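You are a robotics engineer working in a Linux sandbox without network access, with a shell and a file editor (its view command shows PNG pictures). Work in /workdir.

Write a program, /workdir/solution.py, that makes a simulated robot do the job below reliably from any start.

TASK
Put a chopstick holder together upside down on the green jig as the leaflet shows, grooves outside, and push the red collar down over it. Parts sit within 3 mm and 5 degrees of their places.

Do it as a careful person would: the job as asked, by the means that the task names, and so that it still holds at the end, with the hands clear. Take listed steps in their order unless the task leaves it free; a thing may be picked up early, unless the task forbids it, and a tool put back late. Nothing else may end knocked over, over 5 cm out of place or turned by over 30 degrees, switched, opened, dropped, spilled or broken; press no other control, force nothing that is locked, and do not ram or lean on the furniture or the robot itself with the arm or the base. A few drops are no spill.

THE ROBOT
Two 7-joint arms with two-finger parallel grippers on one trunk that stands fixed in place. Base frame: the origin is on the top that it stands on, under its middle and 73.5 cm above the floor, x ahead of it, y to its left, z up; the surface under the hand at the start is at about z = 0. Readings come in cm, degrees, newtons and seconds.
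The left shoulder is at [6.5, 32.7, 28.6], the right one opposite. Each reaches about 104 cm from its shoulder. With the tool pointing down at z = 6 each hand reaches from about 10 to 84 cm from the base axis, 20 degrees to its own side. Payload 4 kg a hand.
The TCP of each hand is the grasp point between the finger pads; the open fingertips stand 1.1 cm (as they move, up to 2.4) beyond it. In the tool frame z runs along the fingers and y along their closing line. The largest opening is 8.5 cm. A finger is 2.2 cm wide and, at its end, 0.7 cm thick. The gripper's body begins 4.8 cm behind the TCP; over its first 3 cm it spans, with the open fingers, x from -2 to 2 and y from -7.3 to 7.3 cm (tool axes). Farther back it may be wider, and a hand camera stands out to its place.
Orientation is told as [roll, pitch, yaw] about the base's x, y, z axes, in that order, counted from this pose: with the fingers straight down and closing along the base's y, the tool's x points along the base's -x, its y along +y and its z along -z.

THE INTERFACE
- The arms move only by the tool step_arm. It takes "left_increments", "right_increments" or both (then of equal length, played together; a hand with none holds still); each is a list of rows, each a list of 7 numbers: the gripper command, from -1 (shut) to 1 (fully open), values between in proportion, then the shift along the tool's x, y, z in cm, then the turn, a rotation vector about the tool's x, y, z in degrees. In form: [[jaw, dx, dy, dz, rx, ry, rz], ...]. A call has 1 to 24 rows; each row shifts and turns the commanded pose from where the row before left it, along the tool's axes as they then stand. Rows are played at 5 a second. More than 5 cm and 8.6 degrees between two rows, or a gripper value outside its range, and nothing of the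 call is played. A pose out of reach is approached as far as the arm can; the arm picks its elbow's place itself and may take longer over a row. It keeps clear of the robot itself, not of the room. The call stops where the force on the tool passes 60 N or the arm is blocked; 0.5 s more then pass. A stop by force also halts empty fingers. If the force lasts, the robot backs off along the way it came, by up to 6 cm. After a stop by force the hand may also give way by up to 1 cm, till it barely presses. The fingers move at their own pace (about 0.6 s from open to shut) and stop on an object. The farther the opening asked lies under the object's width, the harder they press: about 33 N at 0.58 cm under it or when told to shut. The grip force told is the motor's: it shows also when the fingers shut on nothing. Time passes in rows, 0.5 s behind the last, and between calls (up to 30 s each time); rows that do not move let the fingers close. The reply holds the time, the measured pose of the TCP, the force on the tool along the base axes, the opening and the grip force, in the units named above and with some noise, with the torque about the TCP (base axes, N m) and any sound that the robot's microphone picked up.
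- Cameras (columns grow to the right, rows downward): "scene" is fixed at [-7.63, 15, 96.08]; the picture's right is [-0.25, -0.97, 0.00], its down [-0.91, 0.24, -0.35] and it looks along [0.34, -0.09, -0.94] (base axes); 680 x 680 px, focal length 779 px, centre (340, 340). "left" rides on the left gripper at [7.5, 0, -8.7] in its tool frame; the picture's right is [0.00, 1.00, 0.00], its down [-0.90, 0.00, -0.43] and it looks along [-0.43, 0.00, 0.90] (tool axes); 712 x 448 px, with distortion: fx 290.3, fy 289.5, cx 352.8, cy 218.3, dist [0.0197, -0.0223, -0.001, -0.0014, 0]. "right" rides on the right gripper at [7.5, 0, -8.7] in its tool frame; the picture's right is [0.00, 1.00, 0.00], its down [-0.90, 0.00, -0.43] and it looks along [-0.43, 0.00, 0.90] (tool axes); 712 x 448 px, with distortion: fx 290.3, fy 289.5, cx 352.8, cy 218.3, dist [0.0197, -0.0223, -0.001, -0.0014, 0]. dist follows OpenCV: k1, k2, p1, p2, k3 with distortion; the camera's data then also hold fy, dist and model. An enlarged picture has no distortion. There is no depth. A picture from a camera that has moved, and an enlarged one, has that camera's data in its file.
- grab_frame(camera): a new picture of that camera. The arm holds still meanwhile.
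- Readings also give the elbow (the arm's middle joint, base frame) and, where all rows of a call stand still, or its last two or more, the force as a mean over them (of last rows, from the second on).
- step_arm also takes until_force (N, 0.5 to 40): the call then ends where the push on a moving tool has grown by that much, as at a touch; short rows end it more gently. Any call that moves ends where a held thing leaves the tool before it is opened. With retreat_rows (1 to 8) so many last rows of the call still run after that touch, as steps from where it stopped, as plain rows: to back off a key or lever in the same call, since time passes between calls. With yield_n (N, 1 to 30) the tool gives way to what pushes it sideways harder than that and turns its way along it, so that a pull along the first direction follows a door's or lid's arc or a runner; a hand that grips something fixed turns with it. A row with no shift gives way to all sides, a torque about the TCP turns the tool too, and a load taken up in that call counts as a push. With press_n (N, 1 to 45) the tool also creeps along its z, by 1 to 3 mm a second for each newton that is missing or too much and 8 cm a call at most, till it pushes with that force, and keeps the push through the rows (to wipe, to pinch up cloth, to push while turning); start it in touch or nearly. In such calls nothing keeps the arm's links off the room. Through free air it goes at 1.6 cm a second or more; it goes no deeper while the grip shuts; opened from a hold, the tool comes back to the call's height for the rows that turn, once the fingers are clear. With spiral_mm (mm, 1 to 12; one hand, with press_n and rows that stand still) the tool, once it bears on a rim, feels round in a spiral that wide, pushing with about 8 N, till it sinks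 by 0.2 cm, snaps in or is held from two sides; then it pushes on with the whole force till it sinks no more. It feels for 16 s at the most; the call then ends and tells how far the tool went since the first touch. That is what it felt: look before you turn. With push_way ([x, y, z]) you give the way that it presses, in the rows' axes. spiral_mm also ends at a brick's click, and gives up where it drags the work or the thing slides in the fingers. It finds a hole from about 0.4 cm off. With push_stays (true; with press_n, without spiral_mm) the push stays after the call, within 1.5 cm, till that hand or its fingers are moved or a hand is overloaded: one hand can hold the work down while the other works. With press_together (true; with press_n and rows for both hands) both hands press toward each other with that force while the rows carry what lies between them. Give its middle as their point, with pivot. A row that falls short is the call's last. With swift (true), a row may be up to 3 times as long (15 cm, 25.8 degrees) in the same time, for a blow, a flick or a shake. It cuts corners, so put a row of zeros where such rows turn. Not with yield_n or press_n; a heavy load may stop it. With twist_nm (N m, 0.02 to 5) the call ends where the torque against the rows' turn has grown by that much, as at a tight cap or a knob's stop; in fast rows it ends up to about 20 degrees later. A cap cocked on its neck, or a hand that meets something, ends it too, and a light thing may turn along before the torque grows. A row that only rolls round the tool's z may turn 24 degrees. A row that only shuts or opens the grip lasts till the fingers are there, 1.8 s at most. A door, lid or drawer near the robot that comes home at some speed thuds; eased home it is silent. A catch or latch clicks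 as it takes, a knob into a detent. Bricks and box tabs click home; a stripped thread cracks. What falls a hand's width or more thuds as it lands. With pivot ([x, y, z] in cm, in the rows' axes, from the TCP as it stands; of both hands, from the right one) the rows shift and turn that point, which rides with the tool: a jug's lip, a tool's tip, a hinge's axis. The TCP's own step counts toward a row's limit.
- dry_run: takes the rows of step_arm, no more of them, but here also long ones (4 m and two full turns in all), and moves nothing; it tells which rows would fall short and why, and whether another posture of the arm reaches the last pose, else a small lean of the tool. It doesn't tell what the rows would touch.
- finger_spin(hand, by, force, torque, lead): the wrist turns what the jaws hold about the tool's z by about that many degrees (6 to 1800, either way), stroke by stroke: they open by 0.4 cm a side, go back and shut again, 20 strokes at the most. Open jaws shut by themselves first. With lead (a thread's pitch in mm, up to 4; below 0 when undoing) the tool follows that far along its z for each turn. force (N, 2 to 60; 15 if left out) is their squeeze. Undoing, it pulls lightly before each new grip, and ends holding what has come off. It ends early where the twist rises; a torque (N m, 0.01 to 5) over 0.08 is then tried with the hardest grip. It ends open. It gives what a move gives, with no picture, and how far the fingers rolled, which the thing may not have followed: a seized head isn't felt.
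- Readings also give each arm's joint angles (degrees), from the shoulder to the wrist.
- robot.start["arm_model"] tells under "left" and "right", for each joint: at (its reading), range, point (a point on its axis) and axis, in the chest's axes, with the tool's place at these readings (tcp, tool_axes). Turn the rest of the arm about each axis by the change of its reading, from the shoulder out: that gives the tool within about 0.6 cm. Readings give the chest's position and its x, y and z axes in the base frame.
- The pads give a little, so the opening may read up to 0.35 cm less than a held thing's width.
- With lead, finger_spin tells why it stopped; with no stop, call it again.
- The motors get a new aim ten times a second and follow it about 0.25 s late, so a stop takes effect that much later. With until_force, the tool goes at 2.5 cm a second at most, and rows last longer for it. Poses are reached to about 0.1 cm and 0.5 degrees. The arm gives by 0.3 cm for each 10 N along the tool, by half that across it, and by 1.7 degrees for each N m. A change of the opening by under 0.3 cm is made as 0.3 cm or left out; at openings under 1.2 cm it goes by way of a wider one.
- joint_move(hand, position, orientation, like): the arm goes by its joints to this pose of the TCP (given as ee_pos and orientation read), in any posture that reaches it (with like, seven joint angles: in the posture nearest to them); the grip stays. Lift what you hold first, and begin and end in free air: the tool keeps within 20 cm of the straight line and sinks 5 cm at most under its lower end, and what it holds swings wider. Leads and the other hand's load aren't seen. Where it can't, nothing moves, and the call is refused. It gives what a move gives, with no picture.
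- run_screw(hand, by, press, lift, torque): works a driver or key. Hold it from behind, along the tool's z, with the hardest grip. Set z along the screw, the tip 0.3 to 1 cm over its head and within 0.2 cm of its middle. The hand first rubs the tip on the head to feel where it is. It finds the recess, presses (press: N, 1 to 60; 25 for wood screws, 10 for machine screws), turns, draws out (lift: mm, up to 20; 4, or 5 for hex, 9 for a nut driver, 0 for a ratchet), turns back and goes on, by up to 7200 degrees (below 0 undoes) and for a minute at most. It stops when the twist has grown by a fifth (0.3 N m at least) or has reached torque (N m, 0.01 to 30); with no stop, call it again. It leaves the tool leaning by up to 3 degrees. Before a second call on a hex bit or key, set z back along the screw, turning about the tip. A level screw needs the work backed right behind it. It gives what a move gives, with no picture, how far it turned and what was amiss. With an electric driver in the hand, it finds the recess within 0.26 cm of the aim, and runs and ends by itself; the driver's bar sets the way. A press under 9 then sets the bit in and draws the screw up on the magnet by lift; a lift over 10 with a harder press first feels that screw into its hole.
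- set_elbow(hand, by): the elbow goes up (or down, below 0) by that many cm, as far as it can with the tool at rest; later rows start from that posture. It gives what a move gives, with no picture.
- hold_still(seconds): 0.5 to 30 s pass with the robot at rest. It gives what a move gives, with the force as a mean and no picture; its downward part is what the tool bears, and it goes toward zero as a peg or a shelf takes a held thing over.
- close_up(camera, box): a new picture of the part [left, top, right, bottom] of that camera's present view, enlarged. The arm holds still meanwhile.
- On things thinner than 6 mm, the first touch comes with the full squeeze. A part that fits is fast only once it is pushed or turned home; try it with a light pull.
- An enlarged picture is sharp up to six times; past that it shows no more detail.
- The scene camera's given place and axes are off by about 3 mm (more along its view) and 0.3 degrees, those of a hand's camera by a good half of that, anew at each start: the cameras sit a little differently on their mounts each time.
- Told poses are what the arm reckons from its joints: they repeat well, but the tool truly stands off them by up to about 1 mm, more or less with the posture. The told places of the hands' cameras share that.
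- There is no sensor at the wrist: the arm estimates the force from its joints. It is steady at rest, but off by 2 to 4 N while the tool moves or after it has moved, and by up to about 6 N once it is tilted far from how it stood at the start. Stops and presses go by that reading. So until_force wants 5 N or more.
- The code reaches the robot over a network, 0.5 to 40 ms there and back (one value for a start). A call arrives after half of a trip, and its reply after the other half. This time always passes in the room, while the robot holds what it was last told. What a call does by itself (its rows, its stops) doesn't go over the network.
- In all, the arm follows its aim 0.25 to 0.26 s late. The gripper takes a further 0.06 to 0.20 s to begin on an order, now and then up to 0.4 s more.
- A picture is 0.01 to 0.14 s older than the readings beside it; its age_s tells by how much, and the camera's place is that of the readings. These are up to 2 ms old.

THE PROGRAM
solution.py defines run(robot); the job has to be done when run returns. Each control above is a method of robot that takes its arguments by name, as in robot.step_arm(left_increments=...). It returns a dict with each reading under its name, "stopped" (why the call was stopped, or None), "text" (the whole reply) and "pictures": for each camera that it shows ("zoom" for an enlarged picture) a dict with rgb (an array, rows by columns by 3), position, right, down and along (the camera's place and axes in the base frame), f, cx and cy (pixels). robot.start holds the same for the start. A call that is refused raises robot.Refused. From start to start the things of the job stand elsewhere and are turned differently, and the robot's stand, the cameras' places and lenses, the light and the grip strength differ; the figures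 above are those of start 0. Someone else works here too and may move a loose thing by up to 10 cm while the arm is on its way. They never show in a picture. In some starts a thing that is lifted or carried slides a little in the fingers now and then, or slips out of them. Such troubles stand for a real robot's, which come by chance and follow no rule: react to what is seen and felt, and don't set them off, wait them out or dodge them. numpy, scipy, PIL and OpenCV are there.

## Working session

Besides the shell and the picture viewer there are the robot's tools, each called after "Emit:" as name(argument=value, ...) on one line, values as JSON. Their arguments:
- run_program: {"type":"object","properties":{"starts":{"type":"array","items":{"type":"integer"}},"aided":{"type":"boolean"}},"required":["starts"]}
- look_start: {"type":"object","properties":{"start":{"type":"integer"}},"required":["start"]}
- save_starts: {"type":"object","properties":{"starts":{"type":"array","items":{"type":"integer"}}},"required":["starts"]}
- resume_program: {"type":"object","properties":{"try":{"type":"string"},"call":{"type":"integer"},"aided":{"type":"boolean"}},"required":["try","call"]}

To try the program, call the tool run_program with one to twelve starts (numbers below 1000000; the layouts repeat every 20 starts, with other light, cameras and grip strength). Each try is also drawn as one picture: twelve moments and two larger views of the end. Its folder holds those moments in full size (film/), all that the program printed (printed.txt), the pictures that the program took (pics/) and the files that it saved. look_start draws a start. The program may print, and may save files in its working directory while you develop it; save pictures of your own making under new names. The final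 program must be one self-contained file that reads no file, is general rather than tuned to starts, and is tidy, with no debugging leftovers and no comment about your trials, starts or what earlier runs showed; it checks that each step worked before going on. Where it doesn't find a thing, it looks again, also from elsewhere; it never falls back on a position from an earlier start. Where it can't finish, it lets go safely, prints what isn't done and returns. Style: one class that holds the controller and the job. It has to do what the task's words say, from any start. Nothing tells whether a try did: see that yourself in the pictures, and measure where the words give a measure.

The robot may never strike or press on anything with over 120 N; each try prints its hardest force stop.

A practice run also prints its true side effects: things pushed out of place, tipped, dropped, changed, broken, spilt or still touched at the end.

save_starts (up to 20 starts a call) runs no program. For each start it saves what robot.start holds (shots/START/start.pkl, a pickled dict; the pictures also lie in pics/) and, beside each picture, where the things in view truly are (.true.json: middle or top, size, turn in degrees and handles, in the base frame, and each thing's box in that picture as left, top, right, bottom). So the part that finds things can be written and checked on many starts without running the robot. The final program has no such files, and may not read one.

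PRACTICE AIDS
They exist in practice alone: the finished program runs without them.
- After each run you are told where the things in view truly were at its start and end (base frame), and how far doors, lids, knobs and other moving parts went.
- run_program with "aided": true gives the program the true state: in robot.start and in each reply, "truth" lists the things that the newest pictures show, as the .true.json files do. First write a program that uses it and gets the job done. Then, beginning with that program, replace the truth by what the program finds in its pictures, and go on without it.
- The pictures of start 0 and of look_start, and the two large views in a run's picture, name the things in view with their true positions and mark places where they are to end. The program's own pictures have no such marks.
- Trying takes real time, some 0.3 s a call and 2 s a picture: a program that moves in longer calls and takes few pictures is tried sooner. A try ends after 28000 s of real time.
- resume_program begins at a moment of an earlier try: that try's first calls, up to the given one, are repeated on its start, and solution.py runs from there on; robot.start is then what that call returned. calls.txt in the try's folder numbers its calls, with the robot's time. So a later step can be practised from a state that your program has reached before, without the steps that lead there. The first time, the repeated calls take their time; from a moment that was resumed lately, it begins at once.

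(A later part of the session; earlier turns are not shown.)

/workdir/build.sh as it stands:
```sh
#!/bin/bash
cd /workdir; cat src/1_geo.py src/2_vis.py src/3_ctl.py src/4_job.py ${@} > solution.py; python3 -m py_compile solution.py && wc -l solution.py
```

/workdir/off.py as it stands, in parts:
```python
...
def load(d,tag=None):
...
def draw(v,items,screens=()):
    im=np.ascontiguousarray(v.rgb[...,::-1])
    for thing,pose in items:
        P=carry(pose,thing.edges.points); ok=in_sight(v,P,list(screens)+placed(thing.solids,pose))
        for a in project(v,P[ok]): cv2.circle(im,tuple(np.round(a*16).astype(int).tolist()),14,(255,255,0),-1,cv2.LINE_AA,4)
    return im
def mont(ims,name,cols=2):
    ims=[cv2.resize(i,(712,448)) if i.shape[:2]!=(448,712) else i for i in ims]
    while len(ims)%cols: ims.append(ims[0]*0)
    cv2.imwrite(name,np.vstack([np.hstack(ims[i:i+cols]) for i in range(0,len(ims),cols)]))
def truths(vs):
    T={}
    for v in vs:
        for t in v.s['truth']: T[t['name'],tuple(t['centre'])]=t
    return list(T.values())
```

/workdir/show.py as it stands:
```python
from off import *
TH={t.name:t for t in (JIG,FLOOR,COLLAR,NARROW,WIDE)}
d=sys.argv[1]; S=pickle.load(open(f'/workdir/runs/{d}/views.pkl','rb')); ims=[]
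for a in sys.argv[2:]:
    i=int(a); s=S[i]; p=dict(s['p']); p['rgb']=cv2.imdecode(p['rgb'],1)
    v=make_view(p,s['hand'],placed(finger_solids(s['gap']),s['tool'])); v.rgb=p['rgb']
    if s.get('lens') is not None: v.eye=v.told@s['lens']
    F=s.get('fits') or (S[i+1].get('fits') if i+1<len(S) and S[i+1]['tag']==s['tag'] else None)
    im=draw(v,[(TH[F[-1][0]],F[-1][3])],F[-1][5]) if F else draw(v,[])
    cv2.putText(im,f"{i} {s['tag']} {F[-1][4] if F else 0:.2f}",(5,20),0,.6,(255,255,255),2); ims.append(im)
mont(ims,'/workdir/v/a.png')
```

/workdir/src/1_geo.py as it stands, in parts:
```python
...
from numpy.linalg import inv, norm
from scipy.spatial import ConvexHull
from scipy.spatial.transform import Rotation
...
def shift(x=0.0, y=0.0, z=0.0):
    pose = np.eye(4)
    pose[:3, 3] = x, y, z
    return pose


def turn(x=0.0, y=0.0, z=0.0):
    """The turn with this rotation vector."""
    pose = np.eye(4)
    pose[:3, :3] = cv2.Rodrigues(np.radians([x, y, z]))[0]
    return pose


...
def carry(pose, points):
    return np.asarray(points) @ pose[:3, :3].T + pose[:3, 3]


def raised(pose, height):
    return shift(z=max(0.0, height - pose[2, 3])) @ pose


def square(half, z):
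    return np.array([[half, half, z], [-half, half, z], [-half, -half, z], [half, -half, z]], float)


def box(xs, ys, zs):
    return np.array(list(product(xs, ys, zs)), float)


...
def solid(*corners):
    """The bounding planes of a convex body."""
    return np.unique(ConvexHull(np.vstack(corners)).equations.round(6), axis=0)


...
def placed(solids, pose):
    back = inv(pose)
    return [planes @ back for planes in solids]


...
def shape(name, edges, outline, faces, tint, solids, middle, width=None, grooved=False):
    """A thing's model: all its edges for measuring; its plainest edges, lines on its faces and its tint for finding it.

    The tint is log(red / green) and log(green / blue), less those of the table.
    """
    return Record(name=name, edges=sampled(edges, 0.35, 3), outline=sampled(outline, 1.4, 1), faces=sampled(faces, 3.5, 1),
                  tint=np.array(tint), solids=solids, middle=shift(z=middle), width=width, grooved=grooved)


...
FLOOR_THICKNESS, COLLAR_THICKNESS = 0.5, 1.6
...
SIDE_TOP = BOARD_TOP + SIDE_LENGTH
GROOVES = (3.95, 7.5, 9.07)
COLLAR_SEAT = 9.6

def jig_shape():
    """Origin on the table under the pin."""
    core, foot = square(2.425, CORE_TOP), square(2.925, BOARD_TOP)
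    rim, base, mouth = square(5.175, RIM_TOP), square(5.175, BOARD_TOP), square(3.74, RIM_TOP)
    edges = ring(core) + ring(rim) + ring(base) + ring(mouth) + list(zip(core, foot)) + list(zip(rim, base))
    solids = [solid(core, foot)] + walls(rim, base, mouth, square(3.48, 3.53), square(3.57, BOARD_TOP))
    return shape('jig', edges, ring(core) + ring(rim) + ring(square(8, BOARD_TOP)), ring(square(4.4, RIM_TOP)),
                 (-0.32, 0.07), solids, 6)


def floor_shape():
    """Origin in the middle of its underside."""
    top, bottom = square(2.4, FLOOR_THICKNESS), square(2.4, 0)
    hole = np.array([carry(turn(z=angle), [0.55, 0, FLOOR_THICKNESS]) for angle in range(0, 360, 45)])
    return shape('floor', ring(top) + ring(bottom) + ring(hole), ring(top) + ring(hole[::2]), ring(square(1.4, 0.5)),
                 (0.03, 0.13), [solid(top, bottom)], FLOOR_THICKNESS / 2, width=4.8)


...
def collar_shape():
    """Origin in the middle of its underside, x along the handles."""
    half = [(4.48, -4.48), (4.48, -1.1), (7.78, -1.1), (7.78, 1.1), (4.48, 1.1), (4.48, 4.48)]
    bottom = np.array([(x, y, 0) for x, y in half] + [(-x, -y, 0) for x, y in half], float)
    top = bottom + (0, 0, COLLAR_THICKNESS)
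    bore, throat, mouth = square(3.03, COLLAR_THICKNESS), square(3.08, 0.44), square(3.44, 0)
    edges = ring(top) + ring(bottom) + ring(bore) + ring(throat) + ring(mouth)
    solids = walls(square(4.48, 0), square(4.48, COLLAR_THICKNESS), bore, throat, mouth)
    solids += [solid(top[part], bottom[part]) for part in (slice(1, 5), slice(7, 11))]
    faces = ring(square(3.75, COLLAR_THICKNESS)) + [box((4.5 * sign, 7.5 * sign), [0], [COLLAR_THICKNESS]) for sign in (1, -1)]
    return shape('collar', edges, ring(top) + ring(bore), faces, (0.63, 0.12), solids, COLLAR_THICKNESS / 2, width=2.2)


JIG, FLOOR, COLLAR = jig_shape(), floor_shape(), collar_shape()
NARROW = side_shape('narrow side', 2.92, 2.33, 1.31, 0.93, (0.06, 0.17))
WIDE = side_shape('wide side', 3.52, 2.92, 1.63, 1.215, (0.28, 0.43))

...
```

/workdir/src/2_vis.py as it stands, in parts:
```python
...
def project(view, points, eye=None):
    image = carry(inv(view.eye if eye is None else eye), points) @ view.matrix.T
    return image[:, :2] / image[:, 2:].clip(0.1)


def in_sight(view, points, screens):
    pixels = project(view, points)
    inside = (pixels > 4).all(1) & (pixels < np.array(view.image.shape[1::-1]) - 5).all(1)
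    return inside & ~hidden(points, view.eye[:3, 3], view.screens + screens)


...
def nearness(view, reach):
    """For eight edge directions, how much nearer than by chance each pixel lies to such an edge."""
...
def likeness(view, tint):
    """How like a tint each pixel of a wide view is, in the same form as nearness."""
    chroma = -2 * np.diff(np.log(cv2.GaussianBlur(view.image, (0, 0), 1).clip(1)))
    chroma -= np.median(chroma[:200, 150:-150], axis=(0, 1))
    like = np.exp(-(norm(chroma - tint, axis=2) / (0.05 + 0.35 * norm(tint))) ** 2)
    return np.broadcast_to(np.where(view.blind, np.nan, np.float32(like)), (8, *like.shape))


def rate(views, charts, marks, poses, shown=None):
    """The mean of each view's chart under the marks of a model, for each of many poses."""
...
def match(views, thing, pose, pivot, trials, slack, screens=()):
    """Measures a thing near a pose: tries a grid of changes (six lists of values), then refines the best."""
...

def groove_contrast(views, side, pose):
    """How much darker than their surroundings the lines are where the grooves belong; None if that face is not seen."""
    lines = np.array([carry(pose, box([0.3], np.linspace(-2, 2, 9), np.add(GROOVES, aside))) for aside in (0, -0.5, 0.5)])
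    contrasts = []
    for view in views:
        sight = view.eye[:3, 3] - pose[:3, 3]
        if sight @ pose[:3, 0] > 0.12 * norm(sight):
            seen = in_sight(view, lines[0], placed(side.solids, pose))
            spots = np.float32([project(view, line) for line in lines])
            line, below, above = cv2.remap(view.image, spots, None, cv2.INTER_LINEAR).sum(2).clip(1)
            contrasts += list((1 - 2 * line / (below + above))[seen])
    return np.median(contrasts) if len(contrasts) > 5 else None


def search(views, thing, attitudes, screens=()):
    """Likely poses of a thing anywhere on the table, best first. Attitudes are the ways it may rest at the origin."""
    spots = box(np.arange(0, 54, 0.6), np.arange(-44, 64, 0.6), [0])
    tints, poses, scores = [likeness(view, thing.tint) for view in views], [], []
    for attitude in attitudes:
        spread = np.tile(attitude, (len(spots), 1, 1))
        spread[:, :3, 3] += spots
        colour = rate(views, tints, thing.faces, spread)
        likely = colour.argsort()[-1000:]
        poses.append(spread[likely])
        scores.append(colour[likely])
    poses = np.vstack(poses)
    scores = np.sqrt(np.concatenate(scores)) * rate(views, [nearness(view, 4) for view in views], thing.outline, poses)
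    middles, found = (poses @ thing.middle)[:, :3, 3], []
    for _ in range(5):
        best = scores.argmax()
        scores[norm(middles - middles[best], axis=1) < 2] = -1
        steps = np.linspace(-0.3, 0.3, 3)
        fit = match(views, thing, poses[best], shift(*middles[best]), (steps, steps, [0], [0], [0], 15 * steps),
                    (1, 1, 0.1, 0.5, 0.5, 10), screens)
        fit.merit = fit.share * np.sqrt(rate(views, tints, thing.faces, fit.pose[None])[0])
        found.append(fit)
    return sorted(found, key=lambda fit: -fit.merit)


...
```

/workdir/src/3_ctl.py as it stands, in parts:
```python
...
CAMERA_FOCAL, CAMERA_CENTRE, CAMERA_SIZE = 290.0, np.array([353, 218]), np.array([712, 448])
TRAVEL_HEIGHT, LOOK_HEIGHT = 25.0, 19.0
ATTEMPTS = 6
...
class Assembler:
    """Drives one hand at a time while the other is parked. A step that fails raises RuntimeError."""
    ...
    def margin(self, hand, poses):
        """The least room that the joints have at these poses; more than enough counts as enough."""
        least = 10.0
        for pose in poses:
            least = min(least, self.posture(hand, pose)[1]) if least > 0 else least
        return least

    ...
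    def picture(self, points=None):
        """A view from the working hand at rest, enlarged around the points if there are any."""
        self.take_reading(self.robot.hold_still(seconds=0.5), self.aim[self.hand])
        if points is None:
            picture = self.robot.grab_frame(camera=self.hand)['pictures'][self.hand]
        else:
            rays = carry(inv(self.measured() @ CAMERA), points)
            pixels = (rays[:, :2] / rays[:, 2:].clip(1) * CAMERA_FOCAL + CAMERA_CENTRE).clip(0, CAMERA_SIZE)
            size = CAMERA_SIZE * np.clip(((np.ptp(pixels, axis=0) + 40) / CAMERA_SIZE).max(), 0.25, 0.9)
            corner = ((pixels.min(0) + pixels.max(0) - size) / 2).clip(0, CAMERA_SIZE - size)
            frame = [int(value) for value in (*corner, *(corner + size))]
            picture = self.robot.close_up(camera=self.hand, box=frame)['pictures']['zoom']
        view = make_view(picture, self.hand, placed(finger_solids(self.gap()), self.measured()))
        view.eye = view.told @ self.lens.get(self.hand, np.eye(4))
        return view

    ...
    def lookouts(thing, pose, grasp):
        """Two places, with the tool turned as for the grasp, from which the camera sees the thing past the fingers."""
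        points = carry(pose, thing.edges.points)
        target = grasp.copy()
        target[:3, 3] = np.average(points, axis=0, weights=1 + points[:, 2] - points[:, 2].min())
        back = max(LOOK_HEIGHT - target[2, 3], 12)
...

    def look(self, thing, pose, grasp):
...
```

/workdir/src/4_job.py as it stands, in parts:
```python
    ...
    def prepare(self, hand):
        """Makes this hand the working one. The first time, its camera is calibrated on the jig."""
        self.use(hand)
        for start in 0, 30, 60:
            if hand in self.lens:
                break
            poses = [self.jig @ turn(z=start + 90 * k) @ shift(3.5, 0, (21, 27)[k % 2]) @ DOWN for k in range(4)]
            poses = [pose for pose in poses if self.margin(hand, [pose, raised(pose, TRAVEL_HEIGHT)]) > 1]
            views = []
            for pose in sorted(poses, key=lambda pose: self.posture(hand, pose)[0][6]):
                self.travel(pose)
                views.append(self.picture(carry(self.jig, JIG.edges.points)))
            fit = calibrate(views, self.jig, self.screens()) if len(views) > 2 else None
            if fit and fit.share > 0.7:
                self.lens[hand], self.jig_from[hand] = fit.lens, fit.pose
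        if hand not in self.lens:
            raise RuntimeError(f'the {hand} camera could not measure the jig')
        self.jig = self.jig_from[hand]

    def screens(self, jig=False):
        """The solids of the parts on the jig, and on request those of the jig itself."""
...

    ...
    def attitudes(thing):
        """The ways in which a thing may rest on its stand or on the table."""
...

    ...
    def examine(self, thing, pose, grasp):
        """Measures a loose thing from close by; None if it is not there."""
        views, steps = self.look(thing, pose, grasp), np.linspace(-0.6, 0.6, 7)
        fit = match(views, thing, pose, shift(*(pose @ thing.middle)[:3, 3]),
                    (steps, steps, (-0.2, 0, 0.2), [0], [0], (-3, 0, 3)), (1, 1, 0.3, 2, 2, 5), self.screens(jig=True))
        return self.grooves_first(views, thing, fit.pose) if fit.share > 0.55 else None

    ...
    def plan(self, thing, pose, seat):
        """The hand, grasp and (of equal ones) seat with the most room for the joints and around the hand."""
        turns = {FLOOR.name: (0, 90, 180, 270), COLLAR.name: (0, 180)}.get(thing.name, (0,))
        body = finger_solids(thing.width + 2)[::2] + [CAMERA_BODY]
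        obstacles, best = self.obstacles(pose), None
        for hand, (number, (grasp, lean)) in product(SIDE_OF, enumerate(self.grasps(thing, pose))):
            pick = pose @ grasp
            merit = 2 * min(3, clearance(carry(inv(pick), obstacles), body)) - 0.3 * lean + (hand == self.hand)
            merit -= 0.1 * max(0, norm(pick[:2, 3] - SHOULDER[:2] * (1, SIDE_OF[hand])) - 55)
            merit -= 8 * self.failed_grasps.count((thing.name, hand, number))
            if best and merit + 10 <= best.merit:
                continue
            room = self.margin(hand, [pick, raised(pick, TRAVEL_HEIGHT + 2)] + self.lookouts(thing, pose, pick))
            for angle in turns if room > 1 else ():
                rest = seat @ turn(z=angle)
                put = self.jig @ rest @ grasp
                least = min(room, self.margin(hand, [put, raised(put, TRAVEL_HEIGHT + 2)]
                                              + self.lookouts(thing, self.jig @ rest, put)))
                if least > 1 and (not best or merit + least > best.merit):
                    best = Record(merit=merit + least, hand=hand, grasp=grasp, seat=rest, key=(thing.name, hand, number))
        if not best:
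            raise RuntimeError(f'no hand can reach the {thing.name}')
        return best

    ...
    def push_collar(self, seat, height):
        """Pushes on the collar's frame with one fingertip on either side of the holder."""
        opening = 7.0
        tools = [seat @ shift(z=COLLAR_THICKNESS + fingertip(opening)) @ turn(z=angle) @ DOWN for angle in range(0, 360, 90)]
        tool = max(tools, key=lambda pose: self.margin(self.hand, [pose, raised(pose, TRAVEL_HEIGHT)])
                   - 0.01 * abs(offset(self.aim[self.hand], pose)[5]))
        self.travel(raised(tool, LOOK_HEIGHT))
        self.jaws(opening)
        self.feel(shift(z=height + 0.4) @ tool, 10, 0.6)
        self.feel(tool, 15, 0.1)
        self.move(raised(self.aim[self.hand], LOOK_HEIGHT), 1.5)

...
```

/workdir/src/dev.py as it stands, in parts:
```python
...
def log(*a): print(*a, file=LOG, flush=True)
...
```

View /workdir/v/a.png

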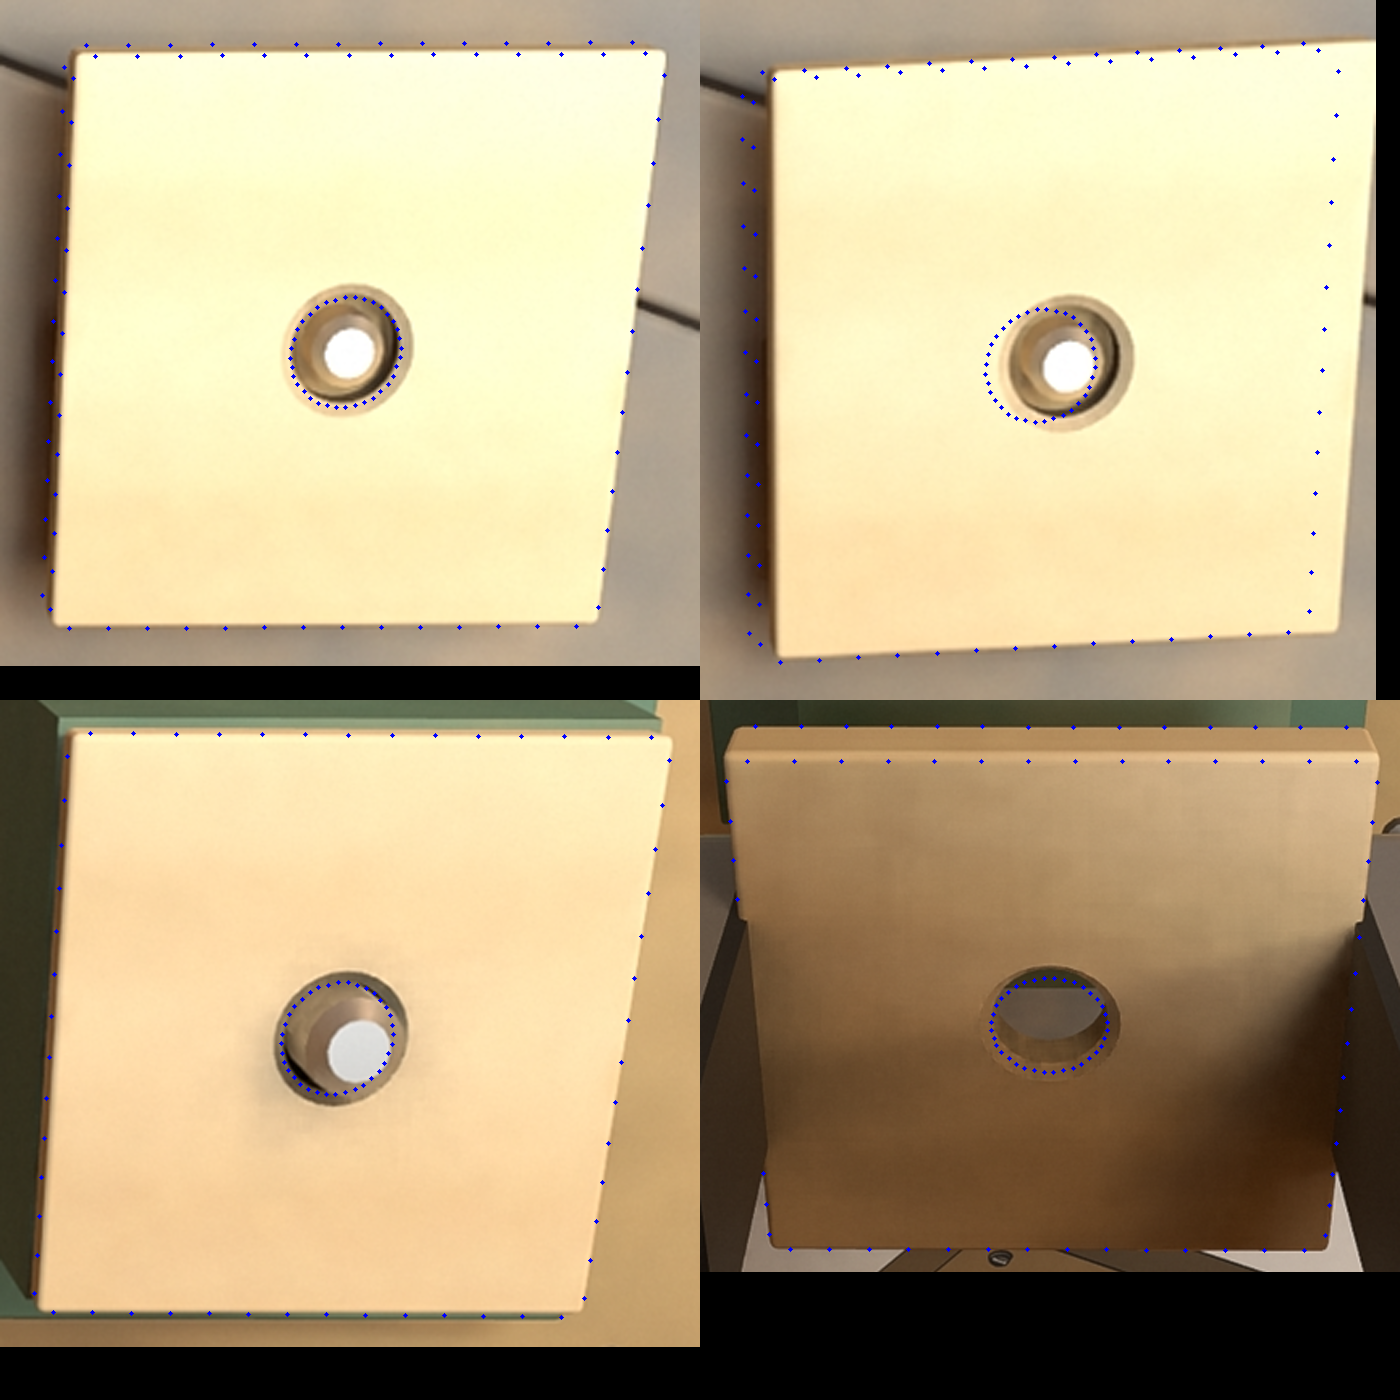

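```bash
cd /workdir && cat > t7.py <<'E'
from off import *
d=sys.argv[1]
vs=load(d,'survey')[:8]
T=truths(vs)
TH={'floor':FLOOR,'collar':COLLAR,'narrow':NARROW,'wide':WIDE}
items=[]
for t in T:
    for k,th in TH.items():
        if k in t['name']:
            yaw=t['yaw']+(90 if th.grooved else 0)
            items.append((th,shift(*t['centre'])@turn(z=yaw)@inv(th.middle)))
print([(t['name'],t['centre'],t['yaw']) for t in T])
mont([draw(v,items[:0]) for v in vs],'v/a.png')
im=cv2.imread('v/a.png'); cv2.imwrite('v/a.png',im)
E
python3 t7.py 011_start31
```

```text
[('wide side', [39.0, 13.0, 7.1], -90.0), ('narrow side', [39.0, 23.5, 7.1], -90.0), ('wide side', [39.0, -21.0, 7.1], -90.0), ('narrow side', [39.0, -31.5, 7.1], -90.0), ('square floor', [27.0, 15.0, 1.9], -70.0), ('red collar', [12.1, -18.0, 0.8], -126.0), ('leaflet', [59.1, -5.8, 13.3], -87.0)]
```

View /workdir/v/a.png

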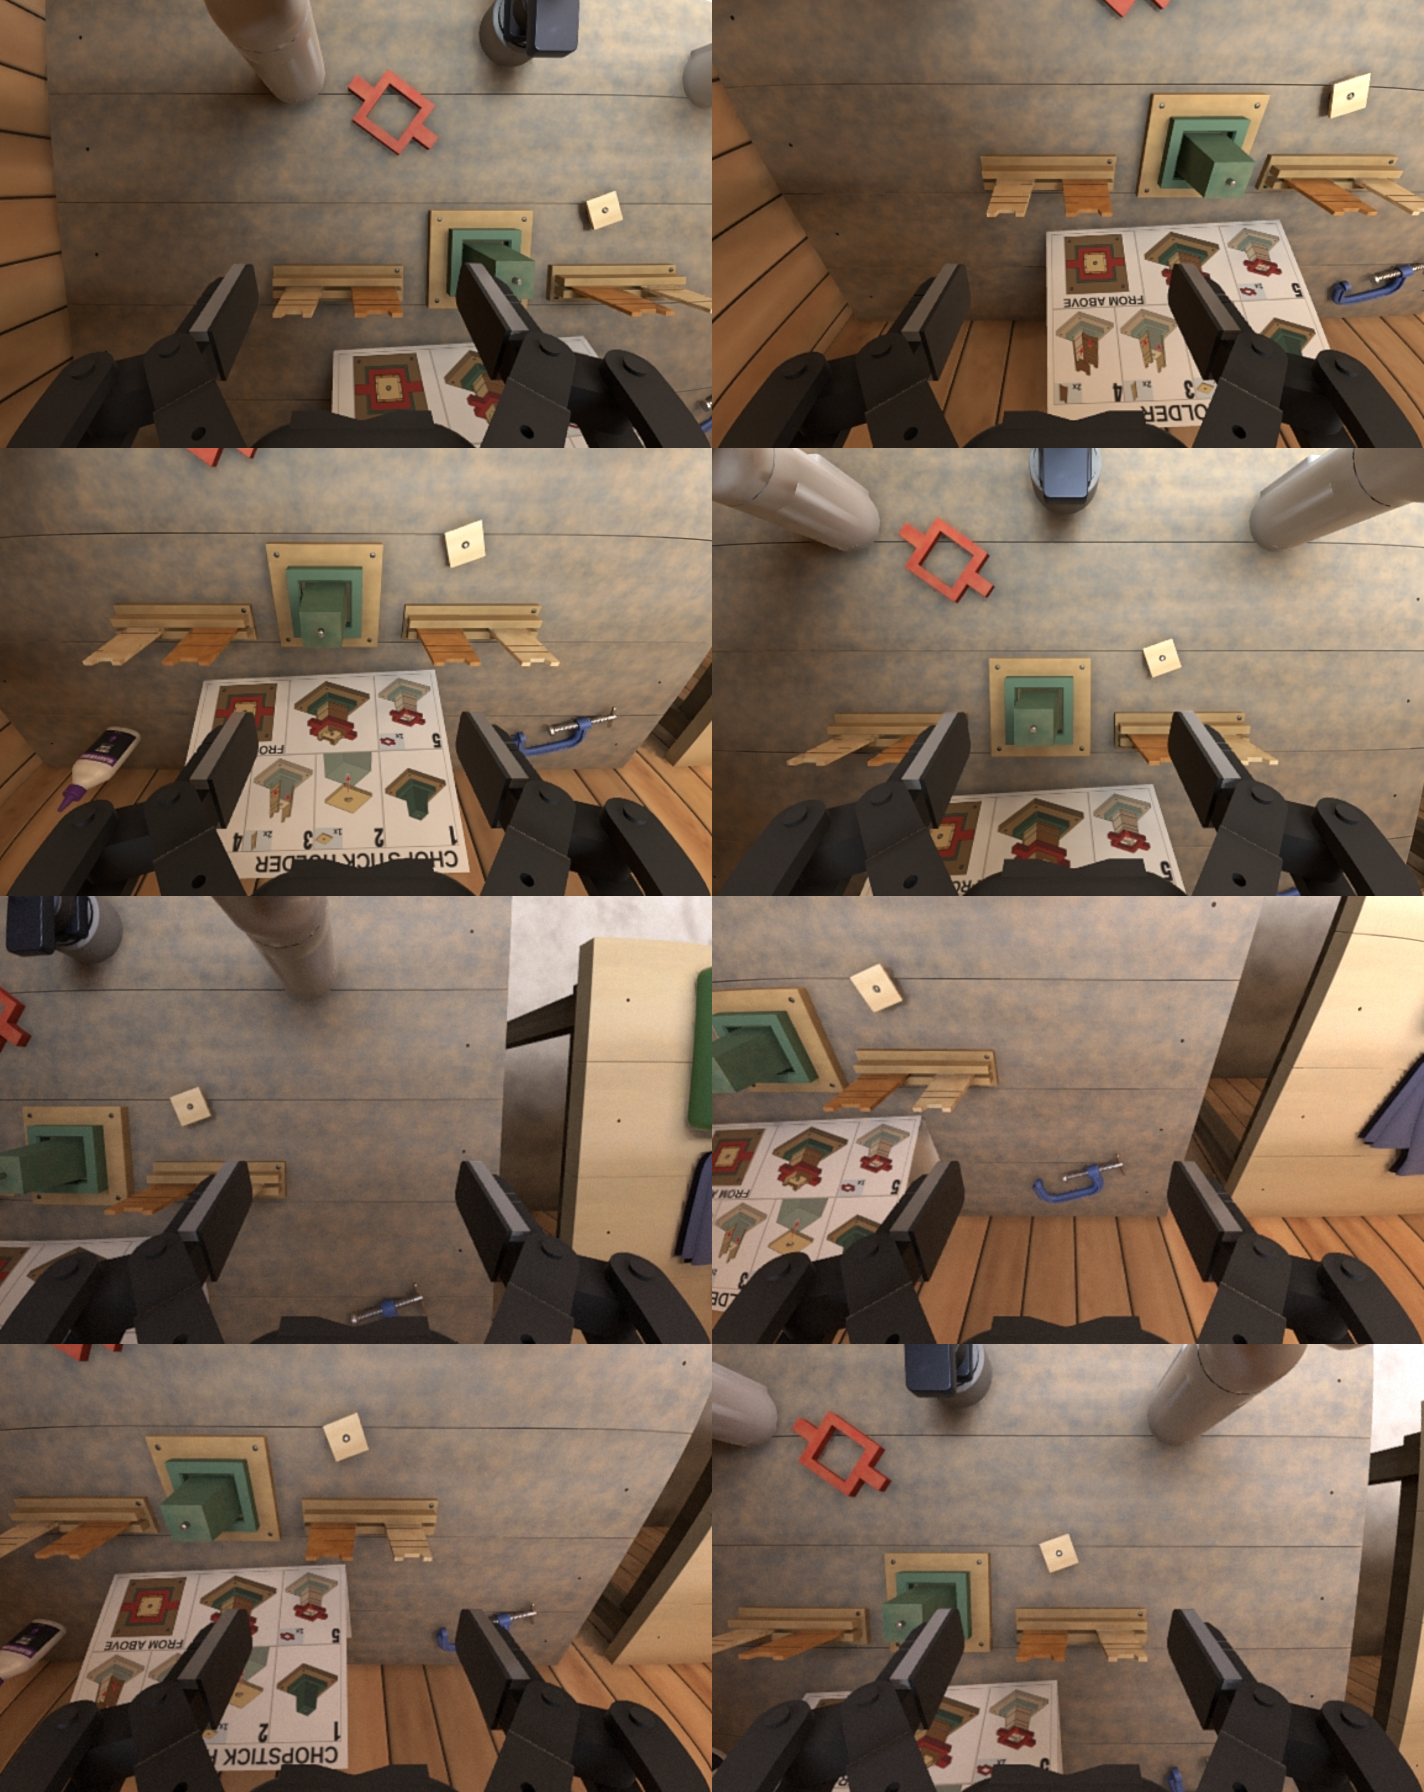

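```bash
cd /workdir && cat t1.py | head -40; cat > t8.py <<'E'
from off import *
TH={'floor':FLOOR,'collar':COLLAR,'narrow':NARROW,'wide':WIDE}
def items(vs):
    out=[]
    for t in truths(vs):
        for k,th in TH.items():
            if k in t['name']: out.append((th,shift(*t['centre'])@turn(z=t['yaw']+(90 if th.grooved else 0))@inv(th.middle)))
    return out
if __name__=='__main__':
  for d in ['011_start31','011_start32','010_start31','010_start32']:
    try: vs=load(d,'survey')[:8]
    except Exception as e: print(d,e); continue
    for th,pose in items(vs):
        P=carry(pose,th.faces.points); C=[]
        for v in vs:
            ch=-2*np.diff(np.log(cv2.GaussianBlur(v.image,(0,0),1).clip(1))); ch-=np.median(ch[:200,150:-150],axis=(0,1))
            ok=in_sight(v,P,[]); px=project(v,P[ok]).round().astype(int)
            if ok.sum()>1: C.append(np.median(ch[px[:,1],px[:,0]],0))
        print(d,th.name[:6],pose[:2,3],np.median(C,0),np.std(C,0),'col',rate(vs,[likeness(v,th.tint) for v in vs],th.faces,pose[None]),'edge',rate(vs,[nearness(v,4) for v in vs],th.outline,pose[None]))
E
python3 t8.py
```

```text
from off import *
for d in sys.argv[1:]:
    vs=load(d,'survey'); T=truths(vs)
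    wide = max((t for t in T if t['name'] == 'wide side'), key=lambda t: t['centre'][1])
    T.append(dict(name='jig',centre=[wide['centre'][0]-4,wide['centre'][1]-17,6],yaw=0))
    for th,att in ((JIG,[turn(z=a) for a in range(-40,50,10)]),(FLOOR,[shift(z=1.6)@turn(z=a) for a in range(0,90,15)]),(COLLAR,[turn(z=a) for a in range(0,180,10)]),
        (NARROW,[shift(z=1.2)@turn(z=a) for a in range(97,277,15)]),(WIDE,[shift(z=1.2)@turn(z=a) for a in range(97,277,15)])):
        t0=time.time(); F=search(vs,th,att); out=''
        for f in F:
            c=(f.pose@th.middle)[:3,3]; e=min(norm(c-t['centre']) for t in T if th.name in t['name'])
            out+=f" {f.merit:.2f}" + (f'*{e:.2f}' if e<1 else '     ')
        print(d[-2:],f'{th.name:12s}{time.time()-t0:4.1f}s',out)
011_start31 wide s [39. 13.] [0.35 0.48] [0.03 0.04] col [0.75] edge [0.4]
011_start31 narrow [39.  23.5] [0.11 0.21] [0.03 0.03] col [0.56] edge [0.34]
011_start31 wide s [ 39. -21.] [0.39 0.53] [0.02 0.02] col [0.61] edge [0.36]
011_start31 narrow [ 39.  -31.5] [0.21 0.3 ] [0.02 0.03] col [0.05] edge [0.23]
011_start31 floor [27. 15.] [-0.01  0.08] [0.06 0.04] col [0.58] edge [0.66]
011_start31 collar [ 12.1 -18. ] [0.62 0.11] [0.06 0.05] col [0.82] edge [0.53]
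011_start32 wide s [39. 23.] [0.25 0.42] [0.02 0.02] col [0.85] edge [0.28]
011_start32 narrow [39.  33.5] [0.03 0.12] [0.03 0.03] col [0.66] edge [0.26]
011_start32 wide s [ 39. -11.] [0.27 0.43] [0.02 0.02] col [0.89] edge [0.27]
011_start32 narrow [ 39.  -21.5] [0.06 0.14] [0.02 0.02] col [0.81] edge [0.26]
011_start32 floor [27. 25.] [-0.04  0.05] [0.05 0.03] col [0.32] edge [0.46]
011_start32 collar [ 21.8 -27.4] [0.65 0.16] [0.04 0.04] col [0.85] edge [0.45]
010_start31 wide s [39. 13.] [0.32 0.44] [0. 0.] col [0.88] edge [0.32]
010_start31 narrow [39.  23.5] [0.09 0.2 ] [0. 0.] col [0.79] edge [0.15]
010_start31 wide s [ 39. -21.] [0.37 0.53] [0. 0.] col [0.64] edge [0.48]
010_start31 narrow [ 39.  -31.5] [0.22 0.33] [0. 0.] col [0.02] edge [0.3]
010_start31 floor [27. 15.] [-0.02  0.08] [0. 0.] col [0.6] edge [0.57]
010_start31 collar [ 12.1 -18. ] [0.52 0.03] [0. 0.] col [0.7] edge [0.47]
010_start32 wide s [39. 23.] [0.26 0.42] [0. 0.] col [0.76] edge [0.07]
010_start32 narrow [39.  33.5] nan nan col [0.] edge [0.07]
010_start32 wide s [ 39. -11.] [0.25 0.41] [0. 0.] col [0.88] edge [0.33]
010_start32 narrow [ 39.  -21.5] [0.05 0.14] [0. 0.] col [0.83] edge [0.39]
010_start32 floor [27. 25.] [-0.13  0.03] [0. 0.] col [0.03] edge [0.18]
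010_start32 collar [ 21.8 -27.4] [0.58 0.09] [0. 0.] col [0.86] edge [0.47]
numpy/_core/fromnumeric.py:3860: RuntimeWarning: Mean of empty slice.
  return _methods._mean(a, axis=axis, dtype=dtype,
numpy/_core/_methods.py:144: RuntimeWarning: invalid value encountered in scalar divide
  ret = ret.dtype.type(ret / rcount)
numpy/_core/_methods.py:222: RuntimeWarning: Degrees of freedom <= 0 for slice
  ret = _var(a, axis=axis, dtype=dtype, out=out, ddof=ddof,
numpy/_core/_methods.py:180: RuntimeWarning: invalid value encountered in divide
  arrmean = um.true_divide(arrmean, div, out=arrmean,
numpy/_core/_methods.py:214: RuntimeWarning: invalid value encountered in scalar divide
  ret = ret.dtype.type(ret / rcount)
```

```bash
cd /workdir && python3 show.py 011_start31 52 53 55 56; grep -n "groove\|examine" runs/011_start32/log.txt | cut -c1-200 | head
```

```text
3:  !! 47 118.9 mount/fetch/examine/travel RuntimeError('the pose is out of reach of the right hand')
6:84 206s v21-23 r examine floor 0.44 None None 
10:127 297s v32-34 l examine floor 0.37 None None 
12:138 315s v34-36 r examine floor 0.25 None None 
16:  !! 172 396.3 mount/fetch/examine/travel RuntimeError('the pose is out of reach of the right hand')
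21:228 508s v58-60 r examine floor 0.41 None None 
23:238 520s v60-62 r examine floor 0.23 None None 
25:246 531s v62-64 r examine floor 0.4 None None 
```

View /workdir/v/a.png

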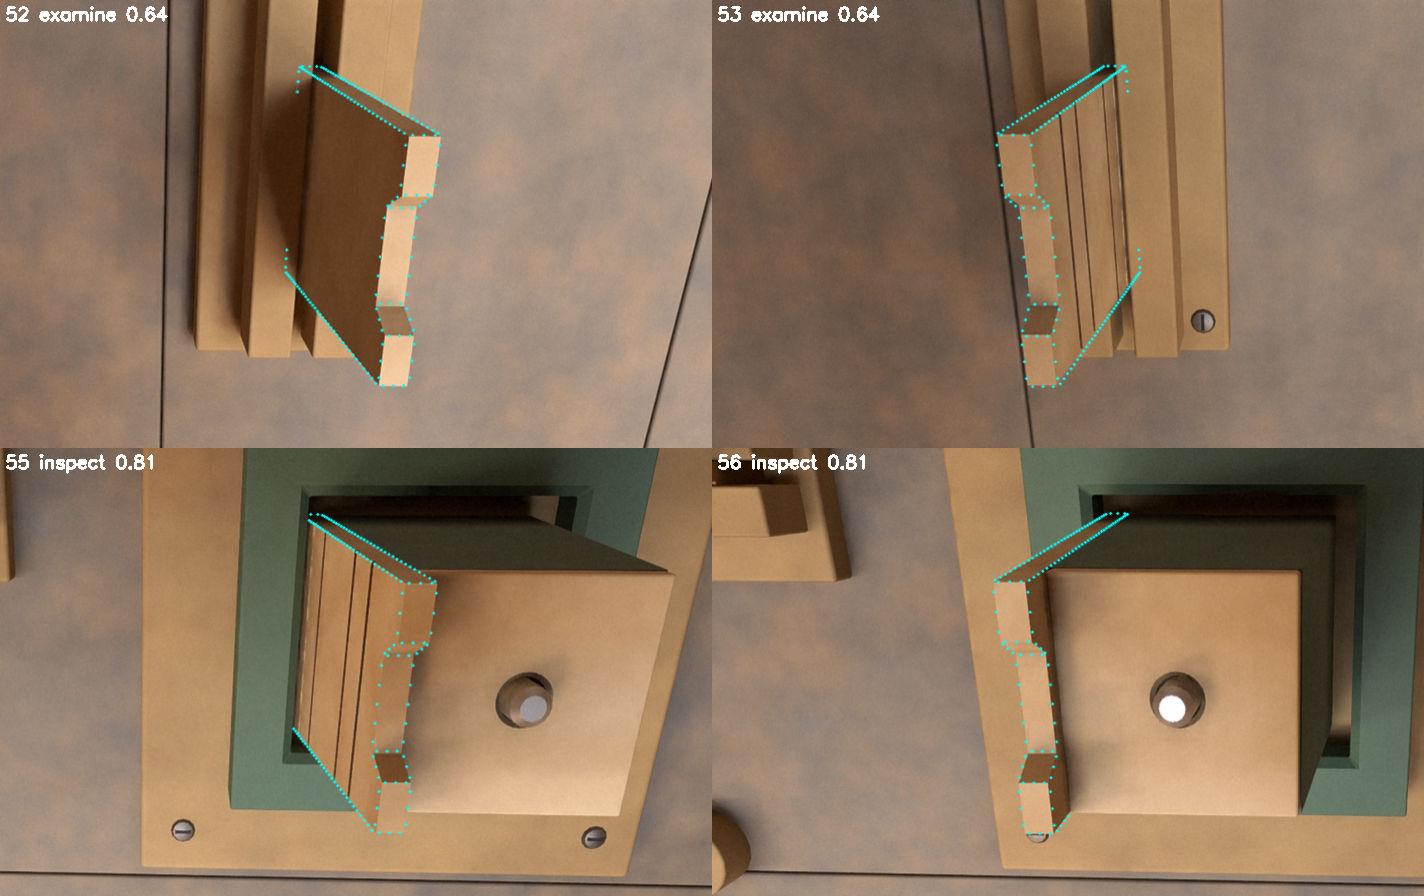

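```bash
cd /workdir && python3 - <<'E'
import re
def sub(f,a,b,n=1):
    s=open(f).read(); assert s.count(a)>=1,(f,a); open(f,'w').write(s.replace(a,b) if n==0 else s.replace(a,b,n))
g='src/1_geo.py'
sub(g,"The tint is log(red / green) and log(green / blue), less those of the table.","A tint is log(red / green) and log(green / blue), less those of the table; it is given for cool and for warm light.")
sub(g,"(-0.32, 0.07), solids, 6)","((-0.4, 0.02), (-0.2, 0.15)), solids, 6)")
sub(g,"top, bottom = square(2.4, FLOOR_THICKNESS), square(2.4, 0)","top, bottom = square(2.36, FLOOR_THICKNESS), square(2.38, 0)")
sub(g,"(0.03, 0.13), [solid(top, bottom)]","((-0.1, 0.03), (0.15, 0.25)), [solid(top, bottom)]")
sub(g,"(0.63, 0.12), solids","((0.5, 0.05), (0.75, 0.2)), solids")
sub(g,"0.93, (0.06, 0.17))","0.93, ((0.03, 0.13), (0.21, 0.3)))")
sub(g,"1.215, (0.28, 0.43))","1.215, ((0.25, 0.41), (0.43, 0.57)))\nRACK = solid(box((-1.5, 1.5), (-6, 6), (-1, 2.6)))")
sub(g,"GROOVES = (3.95, 7.5, 9.07)\n","")
v='src/2_vis.py'
sub(v,"""    like = np.exp(-(norm(chroma - tint, axis=2) / (0.05 + 0.35 * norm(tint))) ** 2)
""","""    cool, span = tint[0], tint[1] - tint[0]
    nearest = cool + ((chroma - cool) @ span / (span @ span)).clip(0, 1)[..., None] * span
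    like = np.exp(-(norm(chroma - nearest, axis=2) / (0.04 + 0.25 * norm(cool))) ** 2)
""")
s=open(v).read(); i=s.index('def groove_contrast'); j=s.index('def search')
s=s[:i]+'''def groove_contrast(views, side, pose):
    """How dark the darkest thin line across the face is that x points out of; None if that face is not seen."""
    grid = carry(pose, box([0.3], np.linspace(-1.8, 1.8, 13), np.arange(6, 10.3, 0.05)))
    contrasts = []
    for view in views:
        sight = view.eye[:3, 3] - pose[:3, 3]
        if sight @ pose[:3, 0] > 0.12 * norm(sight) and in_sight(view, grid, []).mean() > 0.8:
            spots = np.float32(project(view, grid)).reshape(13, -1, 2)
            profile = np.median(cv2.remap(view.image, spots, None, cv2.INTER_LINEAR).sum(2), axis=0).clip(1)
            contrasts.append((1 - profile / grey_closing(profile, 25)).max())
    return max(contrasts, default=None)


'''+s[j:]
open(v,'w').write(s)
sub(g,"from scipy.spatial import","from scipy.ndimage import grey_closing\nfrom scipy.spatial import")
sub(v,"colour.argsort()[-1000:]","colour.argsort()[-2500:]")
sub(v,"for _ in range(5):\n        best","for _ in range(7):\n        best")
c='src/3_ctl.py'
sub(c,"size = CAMERA_SIZE * np.clip(((np.ptp(pixels, axis=0) + 40) / CAMERA_SIZE).max(), 0.25, 0.9)",
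"""least = CAMERA_FOCAL / (PIXELS_PER_CM * rays[:, 2].mean())
            size = CAMERA_SIZE * min(0.9, max(least, *(np.ptp(pixels, axis=0) + 40) / CAMERA_SIZE))""")
sub(c,"TRAVEL_HEIGHT, LOOK","PIXELS_PER_CM = 28.0\nTRAVEL_HEIGHT, LOOK")
sub(c,'''        """The least room that the joints have at these poses; more than enough counts as enough."""
        least = 10.0
        for pose in poses:
''','''        """The least room that the joints have at these poses and above them; more than enough counts as enough."""
        least = 10.0
        for pose in poses + [raised(pose, TRAVEL_HEIGHT + 2) for pose in poses if pose[2, 3] < TRAVEL_HEIGHT]:
''')
j='src/4_job.py'
sub(j,"self.margin(hand, [pose, raised(pose, TRAVEL_HEIGHT)]) > 1]","self.margin(hand, [pose]) > 1]")
sub(j,"[pick, raised(pick, TRAVEL_HEIGHT + 2)] + self.lookouts","[pick] + self.lookouts")
sub(j,"""self.margin(hand, [put, raised(put, TRAVEL_HEIGHT + 2)]
                                              + self.lookouts(thing, self.jig @ rest, put)))""","self.margin(hand, [put] + self.lookouts(thing, self.jig @ rest, put)))")
sub(j,"self.margin(self.hand, [pose, raised(pose, TRAVEL_HEIGHT)])\n                   - 0.01","self.margin(self.hand, [pose]) - 0.01")
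sub(j,"""        fit = match(views, thing, pose, shift(*(pose @ thing.middle)[:3, 3]),
                    (steps, steps, (-0.2, 0, 0.2), [0], [0], (-3, 0, 3)), (1, 1, 0.3, 2, 2, 5), self.screens(jig=True))""",
"""        fit = match(views, thing, pose, shift(*(pose @ thing.middle)[:3, 3]),
                    (steps, steps, (-0.2, 0, 0.2), [0], [0], (-3, 0, 3)), (1, 1, 0.3, 2, 2, 5),
                    self.screens(jig=True) + placed([RACK] * thing.grooved, pose))""")
sub(j,"self.look(thing, pose, grasp), np.linspace(-0.6, 0.6, 7)","self.look(thing, pose, grasp), np.linspace(-1, 1, 9)")
E
cat > t1.py <<'E'
from t8 import *
for d in sys.argv[1:]:
    vs=load(d,'survey')[:8]; T=truths(vs)
    wide = max((t for t in T if t['name'] == 'wide side'), key=lambda t: t['centre'][1])
    T.append(dict(name='jig',centre=[wide['centre'][0]-4,wide['centre'][1]-17,6],yaw=0))
    for th in (JIG,FLOOR,COLLAR,NARROW,WIDE):
        att=[turn(z=a) for a in range(-40,50,10)] if th is JIG else Assembler.attitudes(th)
        t0=time.time(); F=search(vs,th,att,placed(JIG.solids,shift(*T[-1]['centre'][:2])) if th is not JIG else ()); out=''
        for f in F:
            c=(f.pose@th.middle)[:3,3]; e=min(norm(c-t['centre']) for t in T if th.name in t['name'])
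            out+=f" {f.merit:.2f}" + (f'*{e:.2f}' if e<1 else f'({c[0]:.0f},{c[1]:.0f})' if f.merit>.33 else '')
        print(d[-2:],f'{th.name:12s}{time.time()-t0:4.1f}s',out)
E
python3 t1.py 011_start31 011_start32
```

```text
31 jig          7.0s  0.81*0.09 0.37(37,-4) 0.30 0.29 0.27 0.20 0.19
31 floor        1.9s  0.75*0.06 0.47(29,2) 0.42(39,-18) 0.39(27,15) 0.37(40,2) 0.23 0.23
31 collar       4.6s  0.79*0.21 0.27 0.17 0.16 0.11 0.10 0.09
31 narrow side  2.9s  0.68*0.06 0.54*0.25 0.34(38,-26) 0.30 0.30 0.29 0.25
31 wide side    3.5s  0.79*0.08 0.63*0.13 0.34(37,12) 0.31 0.27 0.21 0.15
32 jig          5.7s  0.57*0.35 0.37(37,6) 0.23 0.22 0.22 0.21 0.16
32 floor        2.0s  0.60*0.15 0.41(27,24) 0.37(28,-1) 0.37(38,37) 0.36(38,-26) 0.35(38,-24) 0.33
32 collar       5.3s  0.83*0.33 0.16 0.16 0.15 0.15 0.12 0.12
32 narrow side  3.4s  0.57*0.16 0.51*0.20 0.31 0.29 0.28 0.28 0.25
32 wide side    3.3s  0.63*0.25 0.59*0.17 0.27 0.25 0.21 0.15 0.15
```

```bash
cd /workdir && cat > ed.py <<'E'
def sub(f,a,b):
    f={'g':'src/1_geo.py','v':'src/2_vis.py','c':'src/3_ctl.py','j':'src/4_job.py','d':'src/dev.py'}.get(f,f)
    s=open(f).read(); assert s.count(a)==1,(f,s.count(a),a); open(f,'w').write(s.replace(a,b))
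def cut(f,a,b,new):
    f={'g':'src/1_geo.py','v':'src/2_vis.py','c':'src/3_ctl.py','j':'src/4_job.py','d':'src/dev.py'}.get(f,f)
    s=open(f).read(); i=s.index(a); k=s.index(b,i); open(f,'w').write(s[:i]+new+s[k:])
E
python3 - <<'E'
from ed import *
sub('v',"""        found.append(fit)
    return sorted(found, key=lambda fit: -fit.merit)""","""        fit.middle = (fit.pose @ thing.middle)[:3, 3]
        found.append(fit)
    found.sort(key=lambda fit: -fit.merit)
    return [fit for i, fit in enumerate(found) if all(norm(fit.middle - better.middle) > 3 for better in found[:i])]""")
E
./build.sh src/dev.py
```

```text
1057 solution.py
```

Emit:
run_program(starts=[33,34,35,36], aided=true)

```text
start 33: the program ran to its end; ended at 804 s after 465 calls; force stops 0; side effects: none; picture: runs/012_start33/film.png
truly, at the start (base frame, cm): wide side middle [34.0, 23.0, 7.1], turned -90.0 degrees; narrow side middle [34.0, 33.5, 7.1], turned -90.0 degrees; wide side middle [34.0, -11.0, 7.1], turned -90.0 degrees; narrow side middle [34.0, -21.5, 7.1], turned -90.0 degrees; square floor middle [22.0, 25.0, 1.9], turned -70.0 degrees; red collar middle [21.6, -11.4, 0.8], turned -163.0 degrees; leaflet middle [55.0, -0.6, 13.3], turned -94.0 degrees; g clamp middle [59.0, 53.0, 1.3], turned -70.0 degrees
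truly, at the end (base frame, cm): wide side middle [34.0, 23.0, 7.1], turned -90.0 degrees; narrow side middle [30.1, 9.2, 7.7], turned 180.0 degrees; wide side middle [27.1, 5.9, 7.7], turned 90.0 degrees; narrow side middle [30.0, 2.8, 7.7], turned 0.0 degrees; square floor middle [30.0, 6.0, 12.0], turned -90.0 degrees; red collar middle [21.6, -11.4, 0.8], turned -163.0 degrees
Not done: the near wide side, the far wide side, the collar (the wide side does not sit in its place).
['the narrow side slipped out of the fingers', 'the narrow side slipped out of the fingers', 'the wide side does not sit in its place']

start 34: the program ran to its end; ended at 530 s after 269 calls; force stops 0; side effects: none; picture: runs/012_start34/film.png
truly, at the start (base frame, cm): wide side middle [29.0, 23.0, 7.1], turned -90.0 degrees; narrow side middle [29.0, 33.5, 7.1], turned -90.0 degrees; wide side middle [29.0, -11.0, 7.1], turned -90.0 degrees; narrow side middle [29.0, -21.5, 7.1], turned -90.0 degrees; square floor middle [17.0, 25.0, 1.9], turned -70.0 degrees; red collar middle [17.9, -13.6, 0.8], turned 75.0 degrees; leaflet middle [53.5, 17.1, 13.3], turned -95.0 degrees; g clamp middle [54.0, 53.0, 1.3], turned -70.0 degrees
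truly, at the end (base frame, cm): wide side middle [29.0, 23.0, 7.1], turned -90.0 degrees; narrow side middle [25.0, 8.9, 7.7], turned 0.0 degrees; wide side middle [29.0, -11.0, 7.1], turned -90.0 degrees; narrow side middle [29.0, -21.5, 7.1], turned -90.0 degrees; square floor middle [25.0, 5.9, 12.0], turned -91.0 degrees; red collar middle [17.9, -13.6, 0.8], turned 75.0 degrees
Not done: the left narrow side, the right narrow side, the near wide side, the far wide side, the collar (the narrow side does not sit in its place).
['the narrow side does not sit in its place']

start 35: the program ran to its end; ended at 574 s after 307 calls; force stops 0; side effects: none; picture: runs/012_start35/film.png
truly, at the start (base frame, cm): wide side middle [39.0, 23.0, 7.1], turned -90.0 degrees; narrow side middle [39.0, 33.5, 7.1], turned -90.0 degrees; wide side middle [39.0, -11.0, 7.1], turned -90.0 degrees; narrow side middle [39.0, -21.5, 7.1], turned -90.0 degrees; square floor middle [27.0, 25.0, 1.9], turned -70.0 degrees; red collar middle [27.8, -13.4, 0.8], turned 111.0 degrees; leaflet middle [56.4, 10.0, 13.3], turned -98.0 degrees; g clamp middle [64.0, 53.0, 1.3], turned -70.0 degrees
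truly, at the end (base frame, cm): wide side middle [39.0, 23.0, 7.1], turned -90.0 degrees; narrow side middle [35.1, 9.2, 7.7], turned 180.0 degrees; wide side middle [39.0, -11.0, 7.1], turned -90.0 degrees; narrow side middle [35.0, 3.1, 7.7], turned 180.0 degrees; square floor middle [35.0, 6.1, 12.0], turned -90.0 degrees; red collar middle [27.8, -13.4, 0.8], turned 111.0 degrees
Not done: the right narrow side, the near wide side, the far wide side, the collar (the narrow side does not sit in its place).
['the narrow side does not sit in its place']

start 36: the program ran to its end; ended at 798 s after 445 calls; force stops 0; side effects: none; picture: runs/012_start36/film.png
truly, at the start (base frame, cm): wide side middle [39.0, 23.0, 7.1], turned -90.0 degrees; narrow side middle [39.0, 33.5, 7.1], turned -90.0 degrees; wide side middle [39.0, -11.0, 7.1], turned -90.0 degrees; narrow side middle [39.0, -21.5, 7.1], turned -90.0 degrees; square floor middle [27.0, 25.0, 1.9], turned -70.0 degrees; red collar middle [22.3, -17.8, 0.8], turned -30.0 degrees; leaflet middle [58.9, 3.1, 13.3], turned -81.0 degrees
truly, at the end (base frame, cm): wide side middle [34.3, 22.0, 2.5], turned -88.0 degrees; narrow side middle [35.0, 8.9, 7.7], turned 180.0 degrees; wide side middle [31.9, 6.0, 7.7], turned 90.0 degrees; narrow side middle [35.0, 2.8, 7.7], turned 0.0 degrees; square floor middle [35.0, 6.0, 12.0], turned -90.0 degrees; red collar middle [22.3, -17.8, 0.8], turned -30.0 degrees
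Not done: the near wide side, the far wide side, the collar (the side does not go into the trough).
['the wide side slipped out of the fingers', 'the side does not go into the trough', 'the side does not go into the trough']
```

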